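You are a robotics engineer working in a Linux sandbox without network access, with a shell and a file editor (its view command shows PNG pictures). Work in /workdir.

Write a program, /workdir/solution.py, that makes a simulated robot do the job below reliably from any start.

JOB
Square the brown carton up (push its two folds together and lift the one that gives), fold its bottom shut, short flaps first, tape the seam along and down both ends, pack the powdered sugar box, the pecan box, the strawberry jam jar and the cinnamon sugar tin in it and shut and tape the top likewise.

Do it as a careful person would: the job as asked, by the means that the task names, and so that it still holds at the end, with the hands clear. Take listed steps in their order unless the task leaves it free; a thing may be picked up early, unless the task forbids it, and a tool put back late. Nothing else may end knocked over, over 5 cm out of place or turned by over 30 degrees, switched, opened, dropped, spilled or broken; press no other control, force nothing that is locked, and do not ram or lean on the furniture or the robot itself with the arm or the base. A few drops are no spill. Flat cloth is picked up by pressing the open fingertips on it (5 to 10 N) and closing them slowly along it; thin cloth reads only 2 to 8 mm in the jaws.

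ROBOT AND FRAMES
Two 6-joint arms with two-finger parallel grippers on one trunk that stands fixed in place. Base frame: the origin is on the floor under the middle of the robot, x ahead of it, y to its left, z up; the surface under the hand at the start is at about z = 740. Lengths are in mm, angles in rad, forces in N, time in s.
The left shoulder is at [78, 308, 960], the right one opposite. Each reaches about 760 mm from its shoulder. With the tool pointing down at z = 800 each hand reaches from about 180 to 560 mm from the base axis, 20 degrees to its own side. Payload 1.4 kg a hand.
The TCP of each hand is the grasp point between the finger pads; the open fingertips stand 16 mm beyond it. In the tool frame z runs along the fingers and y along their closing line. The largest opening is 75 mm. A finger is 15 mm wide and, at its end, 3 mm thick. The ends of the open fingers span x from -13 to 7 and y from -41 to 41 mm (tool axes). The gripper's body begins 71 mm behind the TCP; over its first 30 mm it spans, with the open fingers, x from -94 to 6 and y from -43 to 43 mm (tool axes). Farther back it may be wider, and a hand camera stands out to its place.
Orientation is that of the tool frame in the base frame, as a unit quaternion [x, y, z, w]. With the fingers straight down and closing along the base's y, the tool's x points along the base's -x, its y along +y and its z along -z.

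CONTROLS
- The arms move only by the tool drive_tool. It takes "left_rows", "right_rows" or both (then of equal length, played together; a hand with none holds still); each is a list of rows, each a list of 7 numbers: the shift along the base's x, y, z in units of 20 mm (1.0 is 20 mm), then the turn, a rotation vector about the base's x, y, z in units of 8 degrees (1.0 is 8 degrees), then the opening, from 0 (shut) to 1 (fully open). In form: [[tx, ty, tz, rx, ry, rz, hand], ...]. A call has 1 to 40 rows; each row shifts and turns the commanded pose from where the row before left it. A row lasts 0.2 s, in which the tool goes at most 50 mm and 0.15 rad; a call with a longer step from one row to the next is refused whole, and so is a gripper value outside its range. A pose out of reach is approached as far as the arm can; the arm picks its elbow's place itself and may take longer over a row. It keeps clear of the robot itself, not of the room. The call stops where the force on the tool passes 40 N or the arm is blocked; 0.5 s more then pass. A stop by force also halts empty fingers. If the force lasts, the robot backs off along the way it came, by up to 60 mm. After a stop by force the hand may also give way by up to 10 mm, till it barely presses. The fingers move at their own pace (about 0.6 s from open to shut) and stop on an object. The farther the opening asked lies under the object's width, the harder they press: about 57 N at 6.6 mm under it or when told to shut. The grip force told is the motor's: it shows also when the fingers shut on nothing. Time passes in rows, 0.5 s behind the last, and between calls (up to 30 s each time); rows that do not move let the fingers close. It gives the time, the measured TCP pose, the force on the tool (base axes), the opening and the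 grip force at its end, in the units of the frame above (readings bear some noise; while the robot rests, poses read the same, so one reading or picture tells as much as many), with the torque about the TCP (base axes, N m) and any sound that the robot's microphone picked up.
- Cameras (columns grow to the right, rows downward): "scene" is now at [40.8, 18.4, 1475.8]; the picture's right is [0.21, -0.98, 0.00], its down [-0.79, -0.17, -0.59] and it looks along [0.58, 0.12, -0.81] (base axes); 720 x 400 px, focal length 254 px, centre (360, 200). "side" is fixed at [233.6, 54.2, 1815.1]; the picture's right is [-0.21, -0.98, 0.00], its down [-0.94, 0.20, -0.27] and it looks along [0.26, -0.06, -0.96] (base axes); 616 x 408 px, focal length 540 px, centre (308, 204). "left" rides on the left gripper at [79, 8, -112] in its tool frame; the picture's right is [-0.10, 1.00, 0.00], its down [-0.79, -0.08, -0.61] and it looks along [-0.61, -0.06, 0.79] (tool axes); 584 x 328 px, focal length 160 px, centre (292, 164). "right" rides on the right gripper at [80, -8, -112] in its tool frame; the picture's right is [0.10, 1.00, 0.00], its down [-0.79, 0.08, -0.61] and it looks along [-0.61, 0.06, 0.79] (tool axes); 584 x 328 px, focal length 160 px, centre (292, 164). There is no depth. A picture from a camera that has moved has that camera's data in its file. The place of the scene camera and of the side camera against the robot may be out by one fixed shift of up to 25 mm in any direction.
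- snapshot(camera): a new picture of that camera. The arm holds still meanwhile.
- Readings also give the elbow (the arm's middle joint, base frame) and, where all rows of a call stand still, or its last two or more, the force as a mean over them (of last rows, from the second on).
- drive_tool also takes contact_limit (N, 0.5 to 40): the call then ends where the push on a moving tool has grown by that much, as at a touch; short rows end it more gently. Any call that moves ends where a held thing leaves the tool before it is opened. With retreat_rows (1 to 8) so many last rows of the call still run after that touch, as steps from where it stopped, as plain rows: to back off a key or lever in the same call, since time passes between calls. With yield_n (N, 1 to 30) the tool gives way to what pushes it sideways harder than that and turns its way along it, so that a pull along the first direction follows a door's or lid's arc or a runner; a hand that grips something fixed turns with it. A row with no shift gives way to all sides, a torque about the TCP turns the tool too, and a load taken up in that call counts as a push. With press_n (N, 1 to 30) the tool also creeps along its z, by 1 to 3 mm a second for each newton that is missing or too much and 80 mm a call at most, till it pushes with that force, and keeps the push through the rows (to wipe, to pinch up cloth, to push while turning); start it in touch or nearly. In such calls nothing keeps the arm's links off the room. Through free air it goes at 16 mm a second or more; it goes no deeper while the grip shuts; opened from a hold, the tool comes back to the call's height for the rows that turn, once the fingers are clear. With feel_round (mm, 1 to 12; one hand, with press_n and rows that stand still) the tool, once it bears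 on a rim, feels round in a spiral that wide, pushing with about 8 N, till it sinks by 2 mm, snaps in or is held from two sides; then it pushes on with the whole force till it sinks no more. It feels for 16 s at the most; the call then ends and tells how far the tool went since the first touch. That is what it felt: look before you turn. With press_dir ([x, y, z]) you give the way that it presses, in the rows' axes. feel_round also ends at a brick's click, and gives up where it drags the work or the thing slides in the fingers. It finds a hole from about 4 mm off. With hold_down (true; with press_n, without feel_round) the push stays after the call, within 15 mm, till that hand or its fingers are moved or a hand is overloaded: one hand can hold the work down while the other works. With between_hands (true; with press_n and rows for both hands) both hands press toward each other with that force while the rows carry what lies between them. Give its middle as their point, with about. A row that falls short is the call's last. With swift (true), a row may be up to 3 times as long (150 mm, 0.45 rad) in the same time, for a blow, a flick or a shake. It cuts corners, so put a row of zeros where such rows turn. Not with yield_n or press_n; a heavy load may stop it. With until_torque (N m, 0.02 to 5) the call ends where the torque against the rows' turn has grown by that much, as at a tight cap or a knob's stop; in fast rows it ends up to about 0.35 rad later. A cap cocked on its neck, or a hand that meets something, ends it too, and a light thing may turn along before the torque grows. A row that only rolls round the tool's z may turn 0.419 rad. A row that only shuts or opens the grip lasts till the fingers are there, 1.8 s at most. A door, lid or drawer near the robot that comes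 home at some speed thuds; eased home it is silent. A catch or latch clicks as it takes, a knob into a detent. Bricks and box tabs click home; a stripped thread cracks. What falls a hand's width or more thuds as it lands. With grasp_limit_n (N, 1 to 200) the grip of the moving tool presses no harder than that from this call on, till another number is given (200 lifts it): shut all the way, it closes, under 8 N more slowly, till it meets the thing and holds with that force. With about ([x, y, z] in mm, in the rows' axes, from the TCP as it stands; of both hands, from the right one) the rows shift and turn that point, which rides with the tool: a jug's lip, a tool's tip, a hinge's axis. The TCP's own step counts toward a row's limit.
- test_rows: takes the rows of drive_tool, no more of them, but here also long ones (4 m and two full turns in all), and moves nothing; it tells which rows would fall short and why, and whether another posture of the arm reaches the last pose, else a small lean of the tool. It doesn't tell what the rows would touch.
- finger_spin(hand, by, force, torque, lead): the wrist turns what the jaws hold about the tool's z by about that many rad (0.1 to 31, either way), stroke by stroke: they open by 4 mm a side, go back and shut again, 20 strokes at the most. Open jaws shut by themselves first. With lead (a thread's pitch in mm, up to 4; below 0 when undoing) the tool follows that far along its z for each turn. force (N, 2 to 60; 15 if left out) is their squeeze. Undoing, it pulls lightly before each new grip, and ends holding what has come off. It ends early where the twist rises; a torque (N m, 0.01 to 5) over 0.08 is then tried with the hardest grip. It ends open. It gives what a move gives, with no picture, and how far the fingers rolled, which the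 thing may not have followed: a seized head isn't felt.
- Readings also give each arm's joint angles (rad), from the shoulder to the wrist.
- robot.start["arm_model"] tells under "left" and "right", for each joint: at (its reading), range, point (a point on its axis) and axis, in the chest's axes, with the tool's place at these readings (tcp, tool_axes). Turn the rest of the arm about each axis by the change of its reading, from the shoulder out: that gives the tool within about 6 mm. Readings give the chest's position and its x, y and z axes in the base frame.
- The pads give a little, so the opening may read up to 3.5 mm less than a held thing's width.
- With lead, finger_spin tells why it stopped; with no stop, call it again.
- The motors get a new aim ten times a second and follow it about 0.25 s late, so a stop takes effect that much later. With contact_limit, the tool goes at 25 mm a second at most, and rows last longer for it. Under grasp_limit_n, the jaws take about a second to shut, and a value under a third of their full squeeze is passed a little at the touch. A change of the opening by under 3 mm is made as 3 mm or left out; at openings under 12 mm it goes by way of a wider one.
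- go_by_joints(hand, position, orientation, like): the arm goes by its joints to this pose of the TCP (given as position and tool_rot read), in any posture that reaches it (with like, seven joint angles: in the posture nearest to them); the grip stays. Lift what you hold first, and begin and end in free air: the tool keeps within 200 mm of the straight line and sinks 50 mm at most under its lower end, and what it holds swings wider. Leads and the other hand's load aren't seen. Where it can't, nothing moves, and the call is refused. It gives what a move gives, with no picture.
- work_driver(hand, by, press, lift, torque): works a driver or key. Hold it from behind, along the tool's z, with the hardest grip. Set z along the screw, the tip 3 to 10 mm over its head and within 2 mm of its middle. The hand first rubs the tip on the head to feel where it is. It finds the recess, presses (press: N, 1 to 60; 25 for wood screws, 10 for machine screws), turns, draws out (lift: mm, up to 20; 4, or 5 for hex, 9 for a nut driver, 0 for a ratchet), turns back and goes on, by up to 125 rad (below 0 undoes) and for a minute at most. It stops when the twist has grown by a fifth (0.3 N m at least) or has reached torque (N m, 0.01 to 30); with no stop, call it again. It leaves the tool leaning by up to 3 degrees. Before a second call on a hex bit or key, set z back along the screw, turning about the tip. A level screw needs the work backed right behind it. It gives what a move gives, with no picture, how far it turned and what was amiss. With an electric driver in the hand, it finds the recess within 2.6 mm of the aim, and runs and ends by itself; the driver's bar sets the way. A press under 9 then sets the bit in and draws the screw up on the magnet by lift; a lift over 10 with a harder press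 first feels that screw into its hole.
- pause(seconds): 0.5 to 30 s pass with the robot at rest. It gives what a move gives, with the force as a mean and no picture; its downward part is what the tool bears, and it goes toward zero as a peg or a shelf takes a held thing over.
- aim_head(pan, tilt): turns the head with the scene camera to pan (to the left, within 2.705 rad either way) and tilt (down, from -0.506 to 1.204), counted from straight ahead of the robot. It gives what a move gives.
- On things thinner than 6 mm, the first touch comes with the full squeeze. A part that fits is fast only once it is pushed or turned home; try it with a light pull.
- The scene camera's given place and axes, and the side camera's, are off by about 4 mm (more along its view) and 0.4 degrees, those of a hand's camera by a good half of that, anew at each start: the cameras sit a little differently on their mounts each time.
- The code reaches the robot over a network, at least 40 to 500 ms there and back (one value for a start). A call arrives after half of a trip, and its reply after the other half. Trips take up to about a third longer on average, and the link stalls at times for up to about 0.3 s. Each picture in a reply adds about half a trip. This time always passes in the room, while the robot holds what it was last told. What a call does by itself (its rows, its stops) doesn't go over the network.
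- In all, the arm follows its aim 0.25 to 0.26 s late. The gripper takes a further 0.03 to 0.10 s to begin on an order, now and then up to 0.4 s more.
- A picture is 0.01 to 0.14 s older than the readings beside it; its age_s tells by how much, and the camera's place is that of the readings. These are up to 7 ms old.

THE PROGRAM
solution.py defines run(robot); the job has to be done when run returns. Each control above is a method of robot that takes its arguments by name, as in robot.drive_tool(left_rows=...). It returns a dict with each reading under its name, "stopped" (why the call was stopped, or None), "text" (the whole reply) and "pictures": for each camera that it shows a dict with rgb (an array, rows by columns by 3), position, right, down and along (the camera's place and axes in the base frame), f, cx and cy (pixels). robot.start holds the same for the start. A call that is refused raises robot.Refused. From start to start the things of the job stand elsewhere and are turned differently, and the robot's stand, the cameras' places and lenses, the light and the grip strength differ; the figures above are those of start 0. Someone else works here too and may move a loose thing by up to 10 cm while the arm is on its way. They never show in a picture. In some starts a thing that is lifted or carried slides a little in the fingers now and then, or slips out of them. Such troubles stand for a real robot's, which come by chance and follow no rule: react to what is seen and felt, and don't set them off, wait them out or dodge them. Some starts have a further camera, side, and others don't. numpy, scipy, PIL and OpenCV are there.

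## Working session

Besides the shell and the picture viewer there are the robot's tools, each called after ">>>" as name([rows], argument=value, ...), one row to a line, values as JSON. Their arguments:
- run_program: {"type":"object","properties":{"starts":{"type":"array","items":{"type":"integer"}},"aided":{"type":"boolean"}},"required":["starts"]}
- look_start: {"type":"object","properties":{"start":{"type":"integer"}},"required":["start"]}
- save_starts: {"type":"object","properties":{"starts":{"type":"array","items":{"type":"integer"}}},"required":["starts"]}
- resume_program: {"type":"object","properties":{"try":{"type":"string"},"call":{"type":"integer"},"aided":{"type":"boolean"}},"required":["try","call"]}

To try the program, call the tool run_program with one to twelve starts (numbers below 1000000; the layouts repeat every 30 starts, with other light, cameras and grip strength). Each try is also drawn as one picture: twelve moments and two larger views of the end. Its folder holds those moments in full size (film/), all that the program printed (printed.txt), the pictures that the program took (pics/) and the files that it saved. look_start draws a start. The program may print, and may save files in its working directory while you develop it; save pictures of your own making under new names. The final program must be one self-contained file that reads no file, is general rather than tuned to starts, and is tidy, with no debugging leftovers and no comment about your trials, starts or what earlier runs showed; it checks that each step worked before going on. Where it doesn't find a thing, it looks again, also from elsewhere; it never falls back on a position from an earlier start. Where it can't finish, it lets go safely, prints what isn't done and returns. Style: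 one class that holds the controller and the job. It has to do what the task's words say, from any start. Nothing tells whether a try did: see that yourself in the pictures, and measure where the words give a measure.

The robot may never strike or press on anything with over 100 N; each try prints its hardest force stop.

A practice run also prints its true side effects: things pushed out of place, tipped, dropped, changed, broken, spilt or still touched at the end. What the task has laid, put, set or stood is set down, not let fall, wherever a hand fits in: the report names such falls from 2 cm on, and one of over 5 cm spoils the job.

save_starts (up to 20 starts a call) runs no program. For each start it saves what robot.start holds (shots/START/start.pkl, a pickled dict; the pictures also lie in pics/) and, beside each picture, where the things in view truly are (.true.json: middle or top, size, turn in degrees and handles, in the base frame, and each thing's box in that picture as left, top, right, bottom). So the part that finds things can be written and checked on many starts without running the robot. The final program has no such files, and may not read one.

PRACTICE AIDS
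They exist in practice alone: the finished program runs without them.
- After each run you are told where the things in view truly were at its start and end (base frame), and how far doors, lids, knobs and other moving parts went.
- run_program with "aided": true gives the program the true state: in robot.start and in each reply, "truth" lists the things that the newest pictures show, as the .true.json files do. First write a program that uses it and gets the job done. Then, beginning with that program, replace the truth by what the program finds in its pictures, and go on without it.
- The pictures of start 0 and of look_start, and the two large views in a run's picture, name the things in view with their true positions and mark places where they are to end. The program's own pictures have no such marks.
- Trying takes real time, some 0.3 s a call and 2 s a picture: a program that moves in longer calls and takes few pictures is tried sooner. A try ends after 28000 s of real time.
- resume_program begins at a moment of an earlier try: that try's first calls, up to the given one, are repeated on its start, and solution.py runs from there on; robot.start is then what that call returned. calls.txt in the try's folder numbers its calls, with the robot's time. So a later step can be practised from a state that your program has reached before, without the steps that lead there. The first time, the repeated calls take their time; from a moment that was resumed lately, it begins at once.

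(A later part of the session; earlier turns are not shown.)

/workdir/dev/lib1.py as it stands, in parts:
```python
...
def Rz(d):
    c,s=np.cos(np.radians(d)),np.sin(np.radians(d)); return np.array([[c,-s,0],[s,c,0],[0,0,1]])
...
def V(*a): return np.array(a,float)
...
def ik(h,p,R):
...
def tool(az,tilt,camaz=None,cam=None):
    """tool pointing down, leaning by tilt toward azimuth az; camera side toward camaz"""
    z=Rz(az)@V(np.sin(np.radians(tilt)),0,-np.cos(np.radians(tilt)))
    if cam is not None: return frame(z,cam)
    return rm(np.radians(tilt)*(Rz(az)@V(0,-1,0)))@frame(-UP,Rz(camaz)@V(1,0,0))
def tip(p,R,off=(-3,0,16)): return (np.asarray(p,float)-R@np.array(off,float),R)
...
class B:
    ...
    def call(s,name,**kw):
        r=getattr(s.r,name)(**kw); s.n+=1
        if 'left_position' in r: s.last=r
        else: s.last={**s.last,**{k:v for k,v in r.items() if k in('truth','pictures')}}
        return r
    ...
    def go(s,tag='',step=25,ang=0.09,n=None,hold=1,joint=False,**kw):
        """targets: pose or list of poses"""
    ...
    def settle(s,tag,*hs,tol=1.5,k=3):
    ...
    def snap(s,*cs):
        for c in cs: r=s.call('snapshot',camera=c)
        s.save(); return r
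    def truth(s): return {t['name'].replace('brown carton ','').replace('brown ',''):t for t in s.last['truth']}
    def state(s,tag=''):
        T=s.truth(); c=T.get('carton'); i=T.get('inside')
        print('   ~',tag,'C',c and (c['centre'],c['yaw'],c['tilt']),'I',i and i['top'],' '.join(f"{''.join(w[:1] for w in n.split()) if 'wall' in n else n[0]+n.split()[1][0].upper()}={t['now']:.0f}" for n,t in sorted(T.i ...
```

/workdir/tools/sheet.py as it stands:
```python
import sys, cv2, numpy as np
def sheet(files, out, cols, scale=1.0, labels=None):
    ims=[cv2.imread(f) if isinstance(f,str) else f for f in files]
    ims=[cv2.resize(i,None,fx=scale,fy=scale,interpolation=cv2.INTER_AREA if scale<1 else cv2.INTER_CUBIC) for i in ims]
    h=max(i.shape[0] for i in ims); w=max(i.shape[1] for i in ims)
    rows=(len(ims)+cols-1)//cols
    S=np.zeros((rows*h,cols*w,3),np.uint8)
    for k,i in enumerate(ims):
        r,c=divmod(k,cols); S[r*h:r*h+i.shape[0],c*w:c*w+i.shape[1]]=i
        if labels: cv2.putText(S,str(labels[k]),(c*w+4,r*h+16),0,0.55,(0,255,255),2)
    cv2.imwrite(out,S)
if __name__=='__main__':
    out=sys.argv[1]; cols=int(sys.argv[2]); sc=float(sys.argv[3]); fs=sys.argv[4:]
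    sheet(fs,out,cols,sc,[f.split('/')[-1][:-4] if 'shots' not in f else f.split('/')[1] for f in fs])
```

View /workdir/view/a.png

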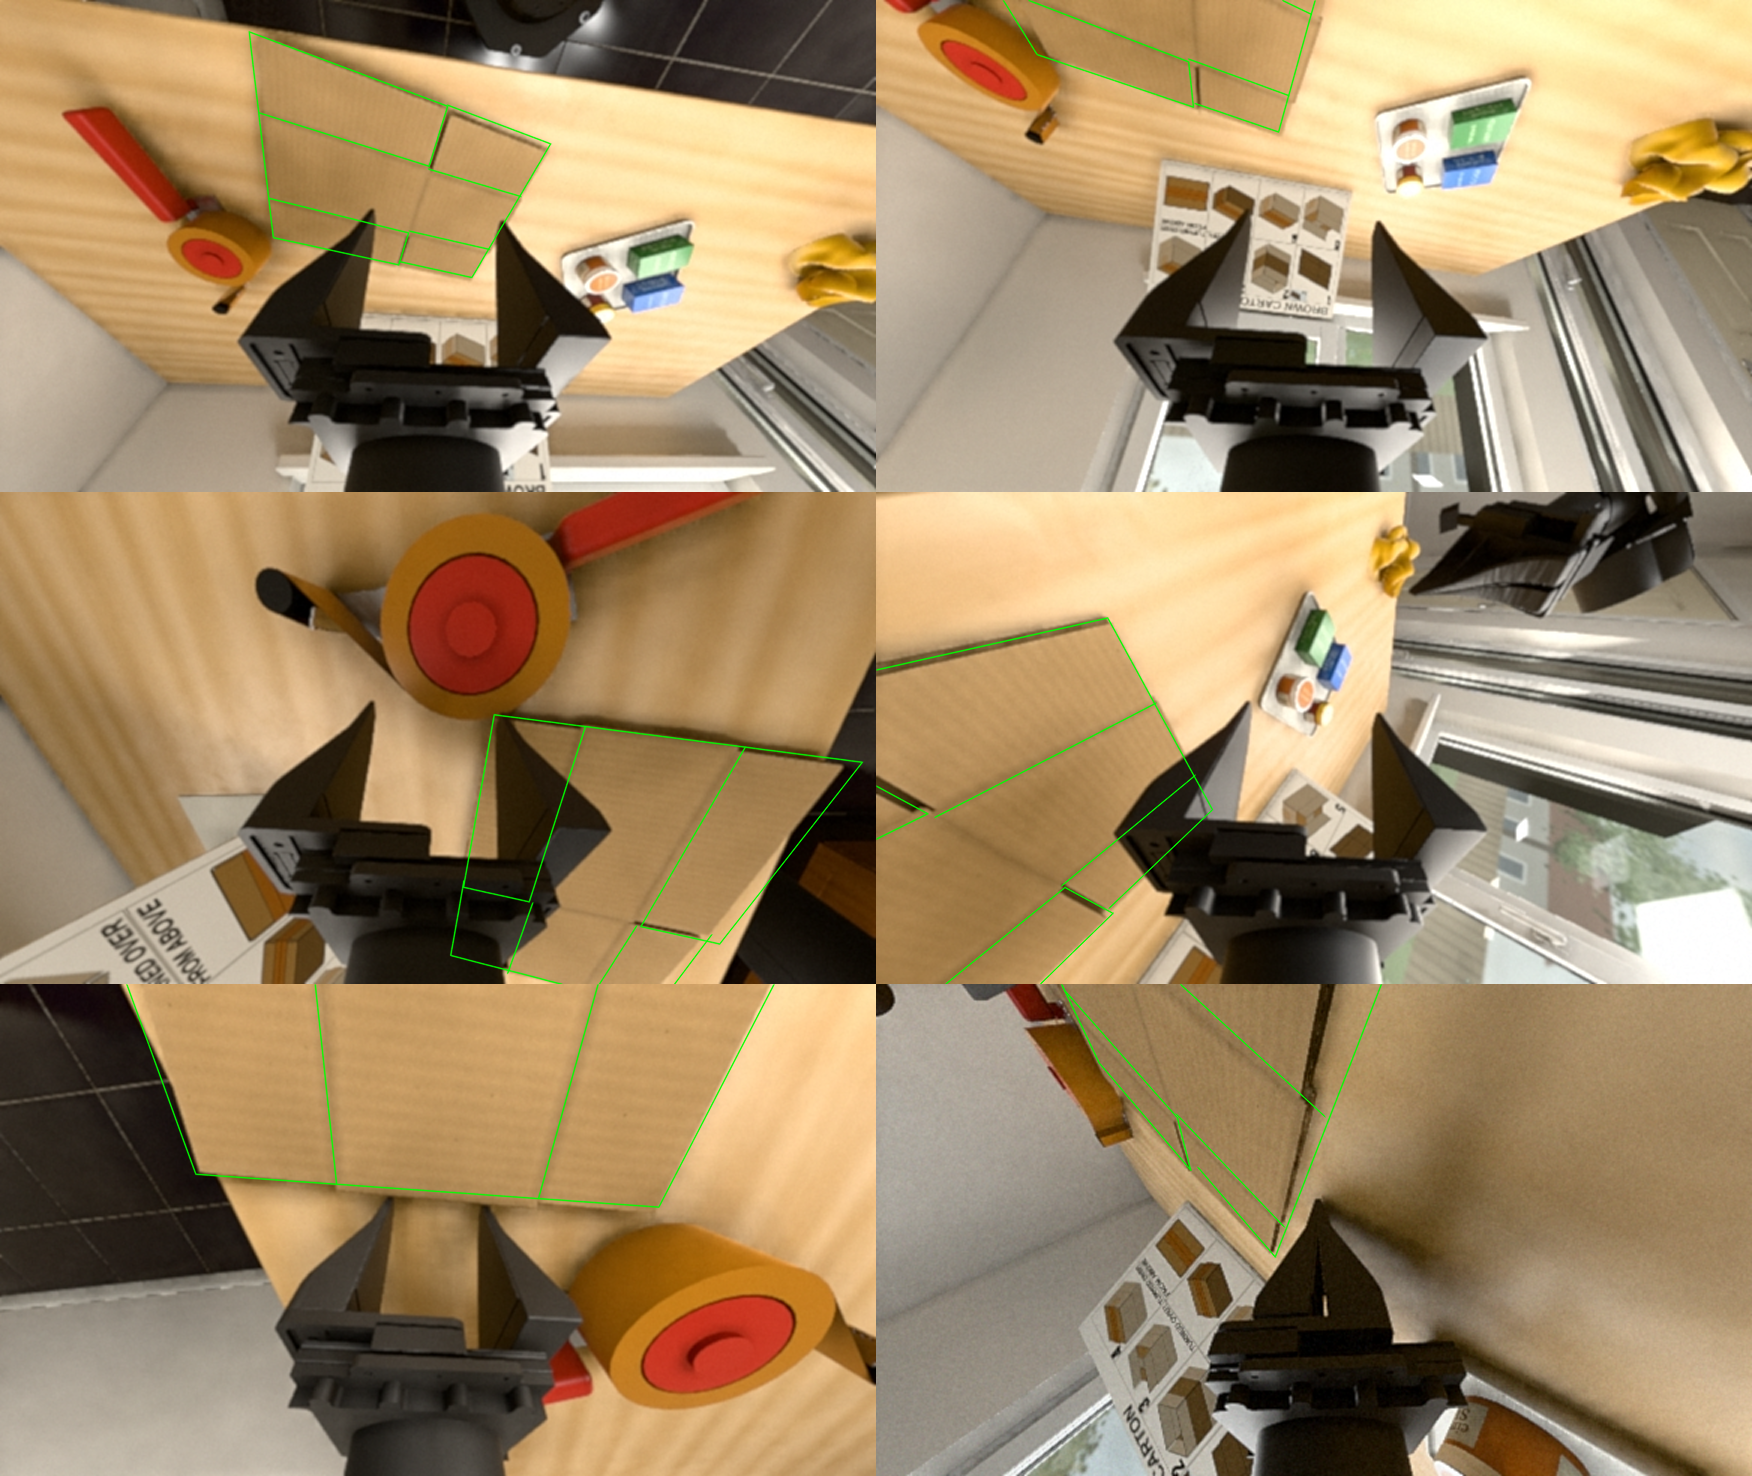

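```bash
cd /workdir && ls && cat dev/lib1.py && cat tools/mk.sh tools/res.py tools/last.py
```

```text
dev
pics
runs
shots
solution.py
start0
tools
view
import numpy as np, time, json, os, pickle, sys
from scipy.spatial.transform import Rotation as Rot
np.set_printoptions(precision=1, suppress=True, linewidth=170)
def unit(v):
    v=np.asarray(v,float); return v/np.linalg.norm(v)
def frame(z,x):
    z=unit(z); x=np.asarray(x,float); x=unit(x-z*(x@z)); return np.c_[x,np.cross(z,x),z]
def Rz(d):
    c,s=np.cos(np.radians(d)),np.sin(np.radians(d)); return np.array([[c,-s,0],[s,c,0],[0,0,1]])
def Ry(d):
    c,s=np.cos(np.radians(d)),np.sin(np.radians(d)); return np.array([[c,0,s],[0,1,0],[-s,0,c]])
def Rx(d):
    c,s=np.cos(np.radians(d)),np.sin(np.radians(d)); return np.array([[1,0,0],[0,c,-s],[0,s,c]])
def rv(R): return Rot.from_matrix(R).as_rotvec()
def rm(w): return Rot.from_rotvec(w).as_matrix()
def V(*a): return np.array(a,float)
UP=V(0,0,1)
DOWN=frame([0,0,-1],[-1,0,0])
LO=np.array([-148,-88,2,-88,-88,-118.]); HI=np.array([148,118,168,88,88,118.])
T0=np.array([[0,0,1],[0,1,0],[-1,0,0.]])
FR=np.array([0.36,0.98,1.05,1.3,1.05,0.8])
HS=('left','right')
KP=np.array([80,80,80,10,10,10.])
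def base(h): return np.array([60,300 if h=='left' else -300,960.])
def ik(h,p,R):
    W=np.asarray(p,float)-166.3*R[:,2]-44*R[:,0]-base(h)
    q1=np.degrees(np.arctan2(W[1],W[0])); M=Rz(-q1)@R@T0.T
    z=M[:,0]; q5=np.degrees(np.arcsin(np.clip(z[1],-1,1))); ph=np.degrees(np.arctan2(-z[2],z[0]))
    if ph<-120: ph+=360
    N=Rz(-q5)@Ry(-ph)@M; q6=np.degrees(np.arctan2(N[2,1],N[1,1]))
    r=np.hypot(W[0],W[1])-20-74*np.cos(np.radians(ph)); hh=W[2]+74*np.sin(np.radians(ph))
    d=np.hypot(r,hh); a,b=264,252.3
    c=(d*d-a*a-b*b)/(2*a*b)
    e=np.arccos(np.clip(c,-1,1)); q2=np.degrees(np.arctan2(r,hh)-np.arctan2(b*np.sin(e),a+b*np.cos(e)))
    q3=np.degrees(e)+13.76; q4=ph-(q2+q3-90)
    q=np.array([q1,q2,q3,q4,q5,q6])
    return q,min((q-LO).min(),(HI-q).min(),np.degrees(e)-10-max(0,d-a-b))
def fk(h,q,full=False):
    R=Rz(q[0]); P=[base(h)+R@[20,0,0]]
    R=R@Ry(q[1]); P.append(P[-1]+R@[0,0,264]); R=R@Ry(q[2]-90); P.append(P[-1]+R@[245,0,60])
    R=R@Ry(q[3]); P.append(P[-1]+R@[74,0,0]); R=R@Rz(q[4])@Rx(q[5])@T0
    p=P[-1]+R@[44,0,166.3]
    return (p,R,P) if full else (p,R)
def jac(h,q):
    p,R=fk(h,q); J=np.zeros((6,6))
    for j in range(6):
        d=np.zeros(6); d[j]=0.01; p2,R2=fk(h,q+d)
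        J[:3,j]=(p2-p)/1000/np.radians(0.01); J[3:,j]=rv(R2@R.T)/np.radians(0.01)
    return J
def tool(az,tilt,camaz=None,cam=None):
    """tool pointing down, leaning by tilt toward azimuth az; camera side toward camaz"""
    z=Rz(az)@V(np.sin(np.radians(tilt)),0,-np.cos(np.radians(tilt)))
    if cam is not None: return frame(z,cam)
    return rm(np.radians(tilt)*(Rz(az)@V(0,-1,0)))@frame(-UP,Rz(camaz)@V(1,0,0))
def tip(p,R,off=(-3,0,16)): return (np.asarray(p,float)-R@np.array(off,float),R)
CAMP={'left':np.array([79,8,-112.]),'right':np.array([80,-8,-112.])}
class B:
    def __init__(s,robot):
        s.r=robot; s.last=robot.start; s.quiet=False
        if os.path.exists('/workdir/dev/resume.pkl') and robot.start['t']>0:
            st=pickle.load(open('/workdir/dev/resume.pkl','rb')); s.__dict__.update(st); s.n0=st['n']
        else:
            s.qd={h:s.q(h) for h in HS}; s.cmd={h:s.pose(h) for h in HS}
            s.fr={h:np.zeros(6) for h in HS}; s.load={h:np.zeros(6) for h in HS}
            s.grip={h:min(1,s.last[h+'_grip_width']/75) for h in HS}; s.n=0; s.mem={}
        s.F=s.mem.setdefault('F',{h:np.zeros(3) for h in HS})
        s.states={}
    def call(s,name,**kw):
        r=getattr(s.r,name)(**kw); s.n+=1
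        if 'left_position' in r: s.last=r
        else: s.last={**s.last,**{k:v for k,v in r.items() if k in('truth','pictures')}}
        return r
    def save(s):
        s.states[s.n]=pickle.loads(pickle.dumps({k:getattr(s,k) for k in ('qd','cmd','fr','load','grip','n','mem')}))
        pickle.dump(s.states,open('states.pkl','wb'))
    def pose(s,h):
        return np.array(s.last[h+'_position'],float), Rot.from_quat(s.last[h+'_tool_rot']).as_matrix()
    def q(s,h):
        j=np.degrees(s.last[h+'_joint angles']); g=-1 if h=='left' else 1
        return V(g*j[0],j[1],j[3],j[4],-g*(j[5]-90),g*j[6])
    def aim(s,h): return fk(h,s.qd[h])
    def show(s,tag,hs=HS):
        s.save()
        if s.quiet and not s.last['stopped']: return
        for h in hs:
            p,R=s.pose(h); a=s.aim(h)
            print(f"#{s.n} {tag} {h[0]} t{s.last['t']:.0f} p",p,'e',p-a[0],'dq',s.q(h)-s.qd[h],'F',np.array(s.last[h+'_ft_force']),'w',s.last[h+'_grip_width'],s.last['stopped'] or '')
        for l in s.last['text'].split('\n'):
            if not l.startswith(('t:','left_','right_','chest','head','left joints','right joints','stop')): print('   >>',l[:250])
    def play(s,tag,paths,G={},hold=0,F={},**kw):
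        rows={}
        for h,path in paths.items():
            p0,R0=s.cmd[h]; rr=[]; g=float(G.get(h,s.grip[h]))
            F0=s.F[h]; F1=np.array(F.get(h,F0),float); s.F[h]=F1
            for i,q in enumerate(path):
                Fi=F0+(F1-F0)*(i+1)/len(path); ff=np.degrees(jac(h,q)[:3].T@Fi/KP) if Fi.any() else 0
                s.fr[h]=np.clip(s.fr[h]+6*(q-s.qd[h]),-FR,FR); s.qd[h]=q
                p,R=fk(h,np.clip(q+s.fr[h]+s.load[h]+ff,LO+[0,0,16,.5,.5,.5],HI-.5))
                d=p-p0; w=rv(R@R0.T); k=min(1,49/(np.linalg.norm(d)+1e-9),0.148/(np.linalg.norm(w)+1e-9)); d*=k; w*=k
                rr.append([*map(float,d/20),*map(float,np.degrees(w)/8),g]); p0,R0=p0+d,rm(w)@R0
            rows[h+'_rows']=rr+[[0,0,0,0,0,0,g]]*hold; s.cmd[h]=(p0,R0); s.grip[h]=g
        N=len(next(iter(rows.values())))
        for k in range(0,N,40):
            s.call('drive_tool',**{a:b[k:k+40] for a,b in rows.items()},**kw)
            if s.last['stopped'] or 'out of reach' in s.last['text']:
                for h in paths: s.cmd[h]=s.pose(h); s.qd[h]=s.q(h); s.fr[h]=np.zeros(6); s.F[h]=np.zeros(3)
                break
        s.show(tag,list(paths)); return s.last
    def go(s,tag='',step=25,ang=0.09,n=None,hold=1,joint=False,**kw):
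        """targets: pose or list of poses"""
        T={h:kw.pop(h) for h in HS if h in kw}
        G={h:kw.pop('g'+h[0]) for h in HS if 'g'+h[0] in kw}
        F={h:kw.pop('f'+h[0]) for h in HS if 'f'+h[0] in kw}
        for h in [*G,*F]:
            if h not in T: T[h]=s.aim(h)
        T={h:(t if isinstance(t,list) else [t]) for h,t in T.items()}
        K=max(len(t) for t in T.values())
        cur={h:s.aim(h) for h in T}; out={h:[] for h in T}
        for k in range(K):
            nx={}
            for h,t in T.items():
                p,R=t[min(k,len(t)-1)]; nx[h]=(np.array(p,float),cur[h][1] if R is None else R)
            def path(h,n):
                (p0,R0),(p,R)=cur[h],nx[h]; us=np.arange(1,n+1)/n
                if joint:
                    a,b=ik(h,p0,R0)[0],ik(h,p,R)[0]; return [fk(h,a+(b-a)*u) for u in us]
                w=rv(R@R0.T); return [(p0+(p-p0)*u,rm(w*u)@R0) for u in us]
            m=n or 1
            if n is None:
                for h in T:
                    P=[cur[h]]+path(h,6)
                    for a,b in zip(P,P[1:]): m=max(m,int(np.ceil(6*max(np.linalg.norm(a[0]-b[0])/step,np.linalg.norm(rv(b[1]@a[1].T))/ang)-1e-6)))
            for h in T:
                q,mg=ik(h,*nx[h])
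                if mg<0: print('   !! unreachable',tag,h,nx[h][0],q,mg)
                out[h]+=[ik(h,*x)[0] for x in path(h,m)]
            cur=nx
        return s.play(tag,out,G,hold,F,**kw)
    def settle(s,tag,*hs,tol=1.5,k=3):
        for i in range(k):
            todo=[h for h in hs if np.linalg.norm(s.pose(h)[0]-s.aim(h)[0])>tol or np.abs(s.q(h)-s.qd[h]).max()>0.7]
            if not todo: break
            for h in todo:
                e=s.qd[h]-s.q(h); same=(e*s.fr[h]>=0)
                s.load[h]=s.load[h]+e
                s.fr[h]=np.where(same|(np.abs(e)<0.15),s.fr[h],np.clip(s.fr[h]+6*e,-FR,FR))
            qq=s.quiet; s.quiet=True
            s.play(tag,{h:[s.qd[h]] for h in todo},hold=2); s.quiet=qq
        s.show(tag+'*',hs)
    def snap(s,*cs):
        for c in cs: r=s.call('snapshot',camera=c)
        s.save(); return r
    def truth(s): return {t['name'].replace('brown carton ','').replace('brown ',''):t for t in s.last['truth']}
    def state(s,tag=''):
        T=s.truth(); c=T.get('carton'); i=T.get('inside')
        print('   ~',tag,'C',c and (c['centre'],c['yaw'],c['tilt']),'I',i and i['top'],' '.join(f"{''.join(w[:1] for w in n.split()) if 'wall' in n else n[0]+n.split()[1][0].upper()}={t['now']:.0f}" for n,t in sorted(T.items(),key=lambda x:x[0].split()[1:]+[x[0]]) if 'now' in t))
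#!/bin/bash
cd /workdir; cat dev/lib1.py "$@" > solution.py
import sys,pickle
# prepare dev/resume.pkl: run dir, call number in the controller's own count
S=pickle.load(open(f'/workdir/runs/{sys.argv[1]}/states.pkl','rb')); n=int(sys.argv[2])
pickle.dump(S[n],open('/workdir/dev/resume.pkl','wb')); print('ok',n)
import sys,glob,os
sys.path.insert(0,'/workdir/tools')
from sheet import sheet
import cv2
# last.py run cols scale [filter or slice]
run=glob.glob(f'/workdir/runs/{sys.argv[1]}*')[0]; cols=int(sys.argv[2]); sc=float(sys.argv[3])
fs=sorted(glob.glob(run+'/pics/*.png'),key=lambda f:int(os.path.basename(f).split('_')[0]))
fs=[f for f in fs if not os.path.basename(f).startswith('000')]
crop=None
for a in sys.argv[4:]:
    if a.count(',')==3: crop=list(map(int,a.split(',')))
    elif ':' in a: fs=eval('fs['+a+']')
    else: fs=[f for f in fs if any(k in os.path.basename(f) for k in a.split('+'))]
ims=[cv2.imread(f) for f in fs]
if crop: ims=[i[crop[1]:crop[3],crop[0]:crop[2]] for i in ims]
sheet(ims,'/workdir/view/a.png',cols,sc,[os.path.basename(f)[:-4] for f in fs]); print(len(fs))
```

```bash
cd /workdir && cat dev/e3.py | head -120; cat dev/vis0.py; ls runs; cat shots/0/pics/000_scene.true.json | head -c 5000
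```

```text
def run(robot):
    b=B(robot); T=b.truth(); c=T['carton']
    O=V(*c['centre'][:2],740); Y=c['yaw']; C=Rz(Y)
    P=lambda x,y,z: O+C@V(x,y,z)
    RL=tool(-65,42,camaz=200); RR=tool(Y+90,20,camaz=Y+180)
    b.quiet=True
    b.go('up',left=tip(P(-70,0,120),RL),right=tip(P(150,-145,120),RR),gl=0,gr=0,joint=True)
    b.call('aim_head',pan=-0.5,tilt=1.0)
    b.go('dn',left=tip(P(-70,0,30),RL),right=tip(P(150,-145,30),RR))
    b.settle('s','left','right'); b.quiet=False
    b.go('dn',left=tip(P(-70,0,12),RL),right=tip(P(150,-145,3),RR),step=8)
    b.go('pr',fl=(0,0,-8),n=3)
    b.snap('right')
    b.go('in',right=tip(P(150,-115,3),RR),step=5);b.state()
    for a in (15,30,50,70,90):
        r=60
        b.go(f'a{a}',right=tip(P(150,-56-r*np.cos(np.radians(a)),5+r*np.sin(np.radians(a))),RR),step=8,hold=1);b.state()
        if a in (30,90): b.snap('scene')
    b.go('off',right=tip(P(150,-140,100),RR),step=10); b.state()
    b.call('pause',seconds=5); b.snap('scene','right'); b.state()
import cv2
from scipy.ndimage import map_coordinates
from scipy.optimize import least_squares
class Cam:
    def __init__(s,d):
        s.p=np.array(d['position'],float); R=np.c_[d['right'],d['down'],d['along']]; u,_,vt=np.linalg.svd(R); s.R=u@vt
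        s.f=d['f']; s.c=V(d['cx'],d['cy']); s.rgb=d['rgb']
    def proj(s,X,p=None,R=None):
        Y=(np.asarray(X,float)-(s.p if p is None else p))@(s.R if R is None else R)
        return Y[...,:2]/np.maximum(Y[...,2:],1)*s.f+s.c-0.5
    def ray(s,uv):
        uv=(np.asarray(uv,float)+0.5-s.c)/s.f; return np.concatenate([uv,np.ones_like(uv[...,:1])],-1)@s.R.T
    def onz(s,uv,z):
        d=s.ray(uv); return s.p+d*((z-s.p[2])/d[...,2:])
def loadcam(f):
    d=json.load(open(f[:-4]+'.json')); d['rgb']=cv2.imread(f)[...,::-1].copy(); return Cam(d)
def flat_segs():
    S=[]
    def line(*p): S.extend(zip(p,p[1:]))
    for g in (1,-1):
        line((-100,g*127.2,3.8),(40,g*127.2,3.8))
        line((40,g*127.2,12.5),(240,g*127.2,12.5),(240,g*55.6,12.5),(40,g*55.6,12.5),(40,g*127.2,12.5))
        line((-100,g*51.8,7.6),(40,g*51.8,12.5))
        line((-100,g*127.2,3.8),(-100,0,3.8)); line((240,g*55.6,12.5),(240,0,12.5))
    return np.array(S,float)
def draw(cam,segs,sc=2,col=(0,255,0),im=None):
    if im is None: im=cv2.resize(cam.rgb[...,::-1],None,fx=sc,fy=sc,interpolation=cv2.INTER_CUBIC)
    for a,b in segs:
        X=a+(b-a)*np.linspace(0,1,12)[:,None]; X=X[((X-cam.p)@cam.R)[:,2]>15]
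        if len(X)>1: cv2.polylines(im,[np.int32(((cam.proj(X)+0.5)*sc-0.5)*8)],False,col,1,cv2.LINE_AA,3)
    return im
003_start0
004_start0
005_start0
005_start1
006_start0
007_start0
008_start0
009_start0
010_start0
011_start23
011_start9
{"time_s": 0.0, "things": [{"name": "brown carton", "centre": [454.0, -240.0, 742.0], "size": [200.0, 111.0, 4.0], "yaw": -102.0, "tilt": 0, "foot_top_z": [740.0, 743.0]}, {"name": "powdered sugar box", "centre": [575.0, 171.0, 762.0], "size": [50.0, 80.0, 36.0], "yaw": -152.0, "tilt": 0, "foot_top_z": [744.0, 780.0], "box": [334, 179, 360, 201]}, {"name": "brown carton inside", "top": [405.0, -230.0, 813.0], "size": [188.0, 128.0], "yaw": -102.0}, {"name": "pecan box", "centre": [491.0, 125.0, 760.0], "size": [48.0, 76.0, 32.0], "yaw": -152.0, "tilt": 0, "foot_top_z": [744.0, 776.0], "box": [342, 201, 368, 223]}, {"name": "strawberry jam jar", "centre": [622.0, 85.0, 766.0], "size": [50.0, 50.0, 44.0], "yaw": -152.0, "tilt": 0, "foot_top_z": [744.0, 788.0], "box": [367, 174, 381, 192]}, {"name": "cinnamon sugar tin", "centre": [538.0, 39.0, 764.0], "size": [55.0, 55.0, 40.0], "yaw": -152.0, "tilt": 0, "foot_top_z": [744.0, 784.0], "box": [374, 194, 391, 214]}, {"name": "brown carton front bottom flap", "centre": [364.0, -221.0, 742.0], "handles": [[344.0, -184.0, 742.0]], "moves": "turns", "axis": [0.21, 0.98, 0.0], "pivot": [399.0, -229.0, 742.0], "now": 0.0, "shut_open": [90.0, 0.0], "box": [425, 251, 494, 297]}, {"name": "brown carton left bottom flap", "centre": [374.0, -193.0, 748.0], "handles": [[343.0, -209.0, 749.0]], "moves": "turns", "axis": [-0.21, -0.98, 0.03], "pivot": [409.0, -200.0, 748.0], "now": 0.0, "shut_open": [90.0, 0.0], "box": [426, 247, 477, 285]}, {"name": "brown carton back bottom flap", "centre": [335.0, -358.0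, 751.0], "handles": [[302.0, -384.0, 751.0]], "moves": "turns", "axis": [-0.21, -0.98, 0.0], "pivot": [370.0, -366.0, 751.0], "now": 0.0, "shut_open": [90.0, 0.0], "box": [475, 265, 551, 318]}, {"name": "brown carton left wall", "centre": [460.0, -211.0, 748.0], "moves": "turns", "axis": [-0.98, 0.21, 0.0], "pivot": [445.0, -279.0, 749.0], "now": 2.0, "shut_open": [90.0, 0.0], "box": [431, 220, 483, 264]}, {"name": "brown carton back wall", "centre": [424.0, -377.0, 751.0], "moves": "turns", "axis": [-0.98, 0.21, 0.0], "pivot": [403.0, -475.0, 749.0], "now": 178.0, "shut_open": [90.0, 0.0], "box": [477, 234, 553, 294]}, {"name": "brown carton left top flap", "centre": [545.0, -229.0, 748.0], "handles": [[572.0, -235.0, 748.0]], "moves": "turns", "axis": [0.21, 0.98, -0.03], "pivot": [511.0, -222.0, 748.0], "now": 0.0, "shut_open": [90.0, 0.0], "box": [440, 205, 485, 234]}, {"name": "brown carton front top flap", "centre": [543.0, -260.0, 742.0], "handles": [[570.0, -265.0, 742.0]], "moves": "turns", "axis": [-0.21, -0.98, 0.0], "pivot": [508.0, -252.0, 742.0], "now": 0.0, "shut_open": [90.0, 0.0], "box": [441, 215, 487, 235]}, {"name": "yellow napkin", "centre": [486.0, 499.0, 764.0], "corners": [[426.0, 423.0, 741.0], [474.0, 381.0, 745.0], [576.0, 560.0, 749.0], [487.0, 633.0, 740.0]], "top_z": 820.0, "own_corners": [[453.0, 529.0, 741.0], [474.0, 381.0, 745.0], [515.0, 525.0, 799.0], [494.0, 623.0, 729.0]], "lies_open": 0.22, "box": [220, 173, 282, 216]}, {"name": "brown carton back top flap", "centre": [514.0, -396.0, 751.0], "handles": [[540.0, -402.0, 751.0]], "moves": "turns", "axis": [0.21, 0.98, 0.0], "pivot": [479.0, -389.0, 751.0], "now": 0.0, "shut_open": [90.0, 0.0], "box": [484, 217, 551, 257]}, {"name": "red tape gun", "centre": [509.0, -581.0, 769.0], "size":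 [307.0, 125.0, 58.0], "yaw": 13.0, "tilt": 0, "foot_top_z": [740.0, 798.0], "handles": [[421.0, -619.0, 769.0]], "box": [559, 200, 627, 301]}]}
```

View /workdir/start0/pics/000_side.png

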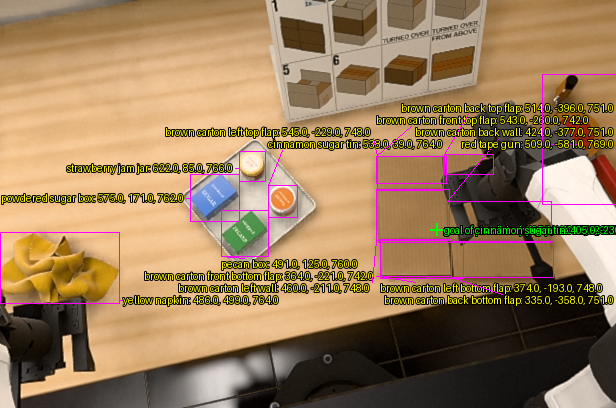

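```bash
cd /workdir && cat > dev/e5.py <<'EOF'
def run(robot):
    b=B(robot); T=b.truth(); c=T['carton']
    O=V(*c['centre'][:2],740); Y=c['yaw']; C=Rz(Y)
    P=lambda x,y,z: O+C@V(x,y,z)
    RL=tool(-65,42,camaz=200); RR=tool(Y+90,25,camaz=Y+90)
    print(ik('right',*tip(P(125,-140,6),RR)))
    b.quiet=True
    b.go('up',left=tip(P(-70,0,120),RL),right=tip(P(125,-145,120),RR),gl=0,gr=0,joint=True)
    b.call('aim_head',pan=-0.7,tilt=1.1)
    b.go('dn',left=tip(P(-70,0,30),RL),right=tip(P(125,-145,30),RR))
    b.settle('s','left','right'); b.quiet=False
    b.go('dn',left=tip(P(-70,0,12),RL),right=tip(P(125,-145,8),RR),step=8)
    b.go('pr',fl=(0,0,-8),n=3)
    b.snap('right')
    b.go('in',right=tip(P(125,-115,8),RR),step=5);b.state()
    b.quiet=True
    for a in (15,30,50,70,90):
        r=60
        b.go(f'a{a}',right=tip(P(125,-56-r*np.cos(np.radians(a)),8+r*np.sin(np.radians(a))),RR),step=8,hold=1);b.state()
        if a in (30,90): b.snap('scene')
    b.go('off',right=tip(P(125,-140,100),RR),step=10); b.state()
    b.call('pause',seconds=5); b.snap('scene','right'); b.state()
EOF
tools/mk.sh dev/e5.py; python3 - <<'EOF'
exec(open('/workdir/dev/lib1.py').read())
O=V(454,-240,740);Y=-102;C=Rz(Y);P=lambda x,y,z: O+C@V(x,y,z)
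for t in (10,25,35,45):
  for ca in (90,180,0,-90):
    print(t,ca,ik('right',*tip(P(125,-140,6),tool(Y+90,t,camaz=Y+ca))))
EOF
```

```text
10 90 (array([  -6.5,    6.1,  164.1,   -0.1,   -1. , -174.5]), np.float64(-56.54313352785303))
10 180 (array([-19.2,  10.6, 154.4,   5.1,   1.2,  82.9]), np.float64(13.639602217285017))
10 0 (array([  3.7,  11.6, 152.8,   5.9,  -2.7, -74.5]), np.float64(15.164954001015673))
10 -90 (array([ -8.3,  15.1, 144.8,  10.2,  -0.6,   3.6]), np.float64(23.200880145140133))
25 90 (array([  -4.5,   16.4,  178.7,  -39.9,   -3.2, -173.2]), np.float64(-55.205632060682035))
25 180 (array([-21.3,   8.3, 169.6, -22.7,   3.9,  81.6]), np.float64(-1.619920395884975))
25 0 (array([  8. ,   9.4, 167.5, -20.6,  -8.3, -71.8]), np.float64(0.4619919147834253))
25 -90 (array([ -7.4,   6.8, 160.8, -12.5,  -2. ,   4.2]), np.float64(7.193118454296666))
35 90 (array([  -2.6,   59. ,  184.4,  -98. ,   -5.3, -172.3]), np.float64(-54.31739442199171))
35 180 (array([-23.2,  20.3, 178.6, -53.4,   6.4,  80.8]), np.float64(-10.610372301604684))
35 0 (array([ 11.8,  18.8, 176. , -47.5, -13.4, -70.1]), np.float64(-8.031195890479722))
35 -90 (array([ -6.5,   6.8, 171.1, -32.7,  -3.2,   4.5]), np.float64(-3.0581255952690753))
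45 90 (array([  -0.2,  103.1,  180.3, -147.8,   -8.3, -171.6]), np.float64(-59.82011357319328))
45 180 (array([ -25.7,   61.3,  183.5, -108.9,    9.7,   80.2]), np.float64(-20.93163862229406))
45 0 (array([ 16.6,  48.7, 181.2, -91.1, -19.8, -69. ]), np.float64(-13.193188130649077))
45 -90 (array([ -5.3,  20.9, 180.2, -66. ,  -4.7,   4.7]), np.float64(-12.24067134076111))
```

```bash
cd /workdir && sed -i 's/RR=tool(Y+90,25,camaz=Y+90)/RR=tool(Y+90,22,camaz=Y)/' dev/e5.py && tools/mk.sh dev/e5.py && rm -f dev/resume.pkl
```

```text
(no output)
```

>>> run_program(starts=[0], aided=true)

```text
start 0: the program ran to its end; ended at 35 s after 21 calls; force stops 0; side effects: brunch carton left is still touched; picture: runs/012_start0/film.png
truly, at the start (base frame, mm): brown carton middle [454.0, -240.0, 742.0], turned -102.0 degrees; powdered sugar box middle [575.0, 171.0, 762.0], turned -152.0 degrees; brown carton inside top [405.0, -230.0, 813.0], turned -102.0 degrees; pecan box middle [491.0, 125.0, 760.0], turned -152.0 degrees; strawberry jam jar middle [622.0, 85.0, 766.0], turned -152.0 degrees; cinnamon sugar tin middle [538.0, 39.0, 764.0], turned -152.0 degrees; brown carton front bottom flap middle [364.0, -221.0, 742.0], turned to 0.0 degrees (shut 90.0, open 0.0); brown carton left bottom flap middle [374.0, -193.0, 748.0], turned to 0.0 degrees (shut 90.0, open 0.0); brown carton back bottom flap middle [335.0, -358.0, 751.0], turned to 0.0 degrees (shut 90.0, open 0.0); brown carton left wall middle [460.0, -211.0, 748.0], turned to 2.0 degrees (shut 90.0, open 0.0); brown carton back wall middle [424.0, -377.0, 751.0], turned to 178.0 degrees (shut 90.0, open 0.0); brown carton left top flap middle [545.0, -229.0, 748.0],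 turned to 0.0 degrees (shut 90.0, open 0.0); brown carton front top flap middle [543.0, -260.0, 742.0], turned to 0.0 degrees (shut 90.0, open 0.0); yellow napkin middle [486.0, 499.0, 764.0], its own corners [[453.0, 529.0, 741.0], [474.0, 381.0, 745.0], [515.0, 525.0, 799.0], [494.0, 623.0, 729.0]], 22% lying open; brown carton back top flap middle [514.0, -396.0, 751.0], turned to 0.0 degrees (shut 90.0, open 0.0); red tape gun middle [509.0, -581.0, 769.0], turned 13.0 degrees
truly, at the end (base frame, mm): brown carton middle [456.0, -241.0, 742.0], turned -101.0 degrees; powdered sugar box middle [575.0, 171.0, 762.0], turned -152.0 degrees; brown carton inside top [407.0, -232.0, 813.0], turned -101.0 degrees; pecan box middle [491.0, 125.0, 760.0], turned -152.0 degrees; strawberry jam jar middle [622.0, 85.0, 766.0], turned -152.0 degrees; cinnamon sugar tin middle [538.0, 39.0, 764.0], turned -152.0 degrees; brown carton left wall middle [462.0, -212.0, 748.0], turned to 2.0 degrees (shut 90.0, open 0.0); brown carton left bottom flap middle [376.0, -195.0, 748.0], turned to 0.0 degrees (shut 90.0, open 0.0); brown carton left top flap middle [548.0, -228.0, 748.0], turned to 0.0 degrees (shut 90.0, open 0.0); brown carton back bottom flap middle [340.0, -362.0, 751.0], turned to -1.1 degrees (shut 90.0, open 0.0); brown carton front bottom flap middle [366.0, -224.0, 742.0], turned to 0.0 degrees (shut 90.0, open 0.0); brown carton front top flap middle [546.0, -259.0, 742.0], turned to 0.1 degrees (shut 90.0, open 0.0); brown carton back wall middle [430.0, -379.0, 751.0], turned to 178.0 degrees (shut 90.0, open 0.0); brown carton back top flap middle [519.0, -396.0, 751.0], turned to 0.0 degrees (shut 90.0, open 0.0); toppings tray middle [556.0, 106.0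, 746.0], turned -152.0 degrees; carton leaflet middle [807.0, -213.0, 873.0], turned -90.0 degrees
truly, parts that move: brown carton front bottom flap turns from 90 (shut) to 0 (open) degrees: 0 at the start, 0 to 0 on the way, 0 at the end; brown carton left bottom flap turns from 90 (shut) to 0 (open) degrees: 0 at the start, 0 to 0 on the way, 0 at the end; brown carton back bottom flap turns from 90 (shut) to 0 (open) degrees: 0 at the start, -1.1 to 0.5 on the way, -1.1 at the end; brown carton left wall turns from 90 (shut) to 0 (open) degrees: 2 at the start, 2 to 2 on the way, 2 at the end; brown carton back wall turns from 90 (shut) to 0 (open) degrees: 178 at the start, 178 to 178 on the way, 178 at the end; brown carton left top flap turns from 90 (shut) to 0 (open) degrees: 0 at the start, 0 to 0 on the way, 0 at the end; brown carton front top flap turns from 90 (shut) to 0 (open) degrees: 0 at the start, 0 to 0.1 on the way, 0.1 at the end; brown carton back top flap turns from 90 (shut) to 0 (open) degrees: 0 at the start, 0 to 0 on the way, 0 at the end
(array([  7. ,   8.8, 164.7, -14.4,  -7. , -72.3]), np.float64(3.279488009536095))
#7 dn l t15 p [ 463.2 -163.   767.9] e [ 2.  -0.1  4.2] dq [ 0.1 -0.3 -0.1  0.2 -0.  -0.1] F [-8.2  5.5  3.3] w 0.0 
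#7 dn r t15 p [ 275.5 -333.4  761.2] e [-4.2  0.4 -1.7] dq [0.3 0.2 0.1 0.6 0.  0. ] F [ 0.9 -2.1  4.7] w 0.0 
#8 pr l t17 p [ 462.2 -162.2  763.8] e [1.  0.6 0. ] dq [ 0.1  0.1 -0.2  0.2 -0.1 -0.1] F [-4.8  3.7 11.2] w 0.0 
#10 in r t19 p [ 299.3 -339.7  758.8] e [-9.7  0.3 -4.1] dq [ 0.5  0.4  0.2  1.6 -0.3  0.6] F [-7.2  1.1  3. ] w 0.0 
   ~  C ([455.0, -241.0, 742.0], -101.0, 0) I [406.0, -231.0, 813.0] bB=0 fB=0 lB=0 bT=0 fT=0 lT=0 bw=178 lw=2
   ~  C ([456.0, -241.0, 742.0], -101.0, 0) I [407.0, -232.0, 813.0] bB=-1 fB=0 lB=0 bT=0 fT=0 lT=0 bw=178 lw=2
   ~  C ([456.0, -241.0, 742.0], -101.0, 0) I [407.0, -232.0, 813.0] bB=-1 fB=0 lB=0 bT=0 fT=0 lT=0 bw=178 lw=2
   ~  C ([456.0, -241.0, 742.0], -101.0, 0) I [407.0, -232.0, 813.0] bB=-1 fB=0 lB=0 bT=0 fT=0 lT=0 bw=178 lw=2
   ~  C ([456.0, -241.0, 742.0], -101.0, 0) I [407.0, -232.0, 813.0] bB=-1 fB=0 lB=0 bT=0 fT=0 lT=0 bw=178 lw=2
   ~  C ([456.0, -241.0, 742.0], -101.0, 0) I [407.0, -232.0, 813.0] bB=-1 fB=0 lB=0 bT=0 fT=0 lT=0 bw=178 lw=2
   ~  C ([456.0, -241.0, 742.0], -101.0, 0) I [407.0, -232.0, 813.0] bB=-1 fB=0 lB=0 bT=0 fT=0 lT=0 bw=178 lw=2
   ~  C ([456.0, -241.0, 742.0], -101.0, 0) I [407.0, -232.0, 813.0] bB=-1 fB=0 lB=0 bT=0 fT=0 lT=0 bw=178 lw=2
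```

```bash
cd /workdir && python3 tools/last.py 012 2 1.2
```

```text
5
```

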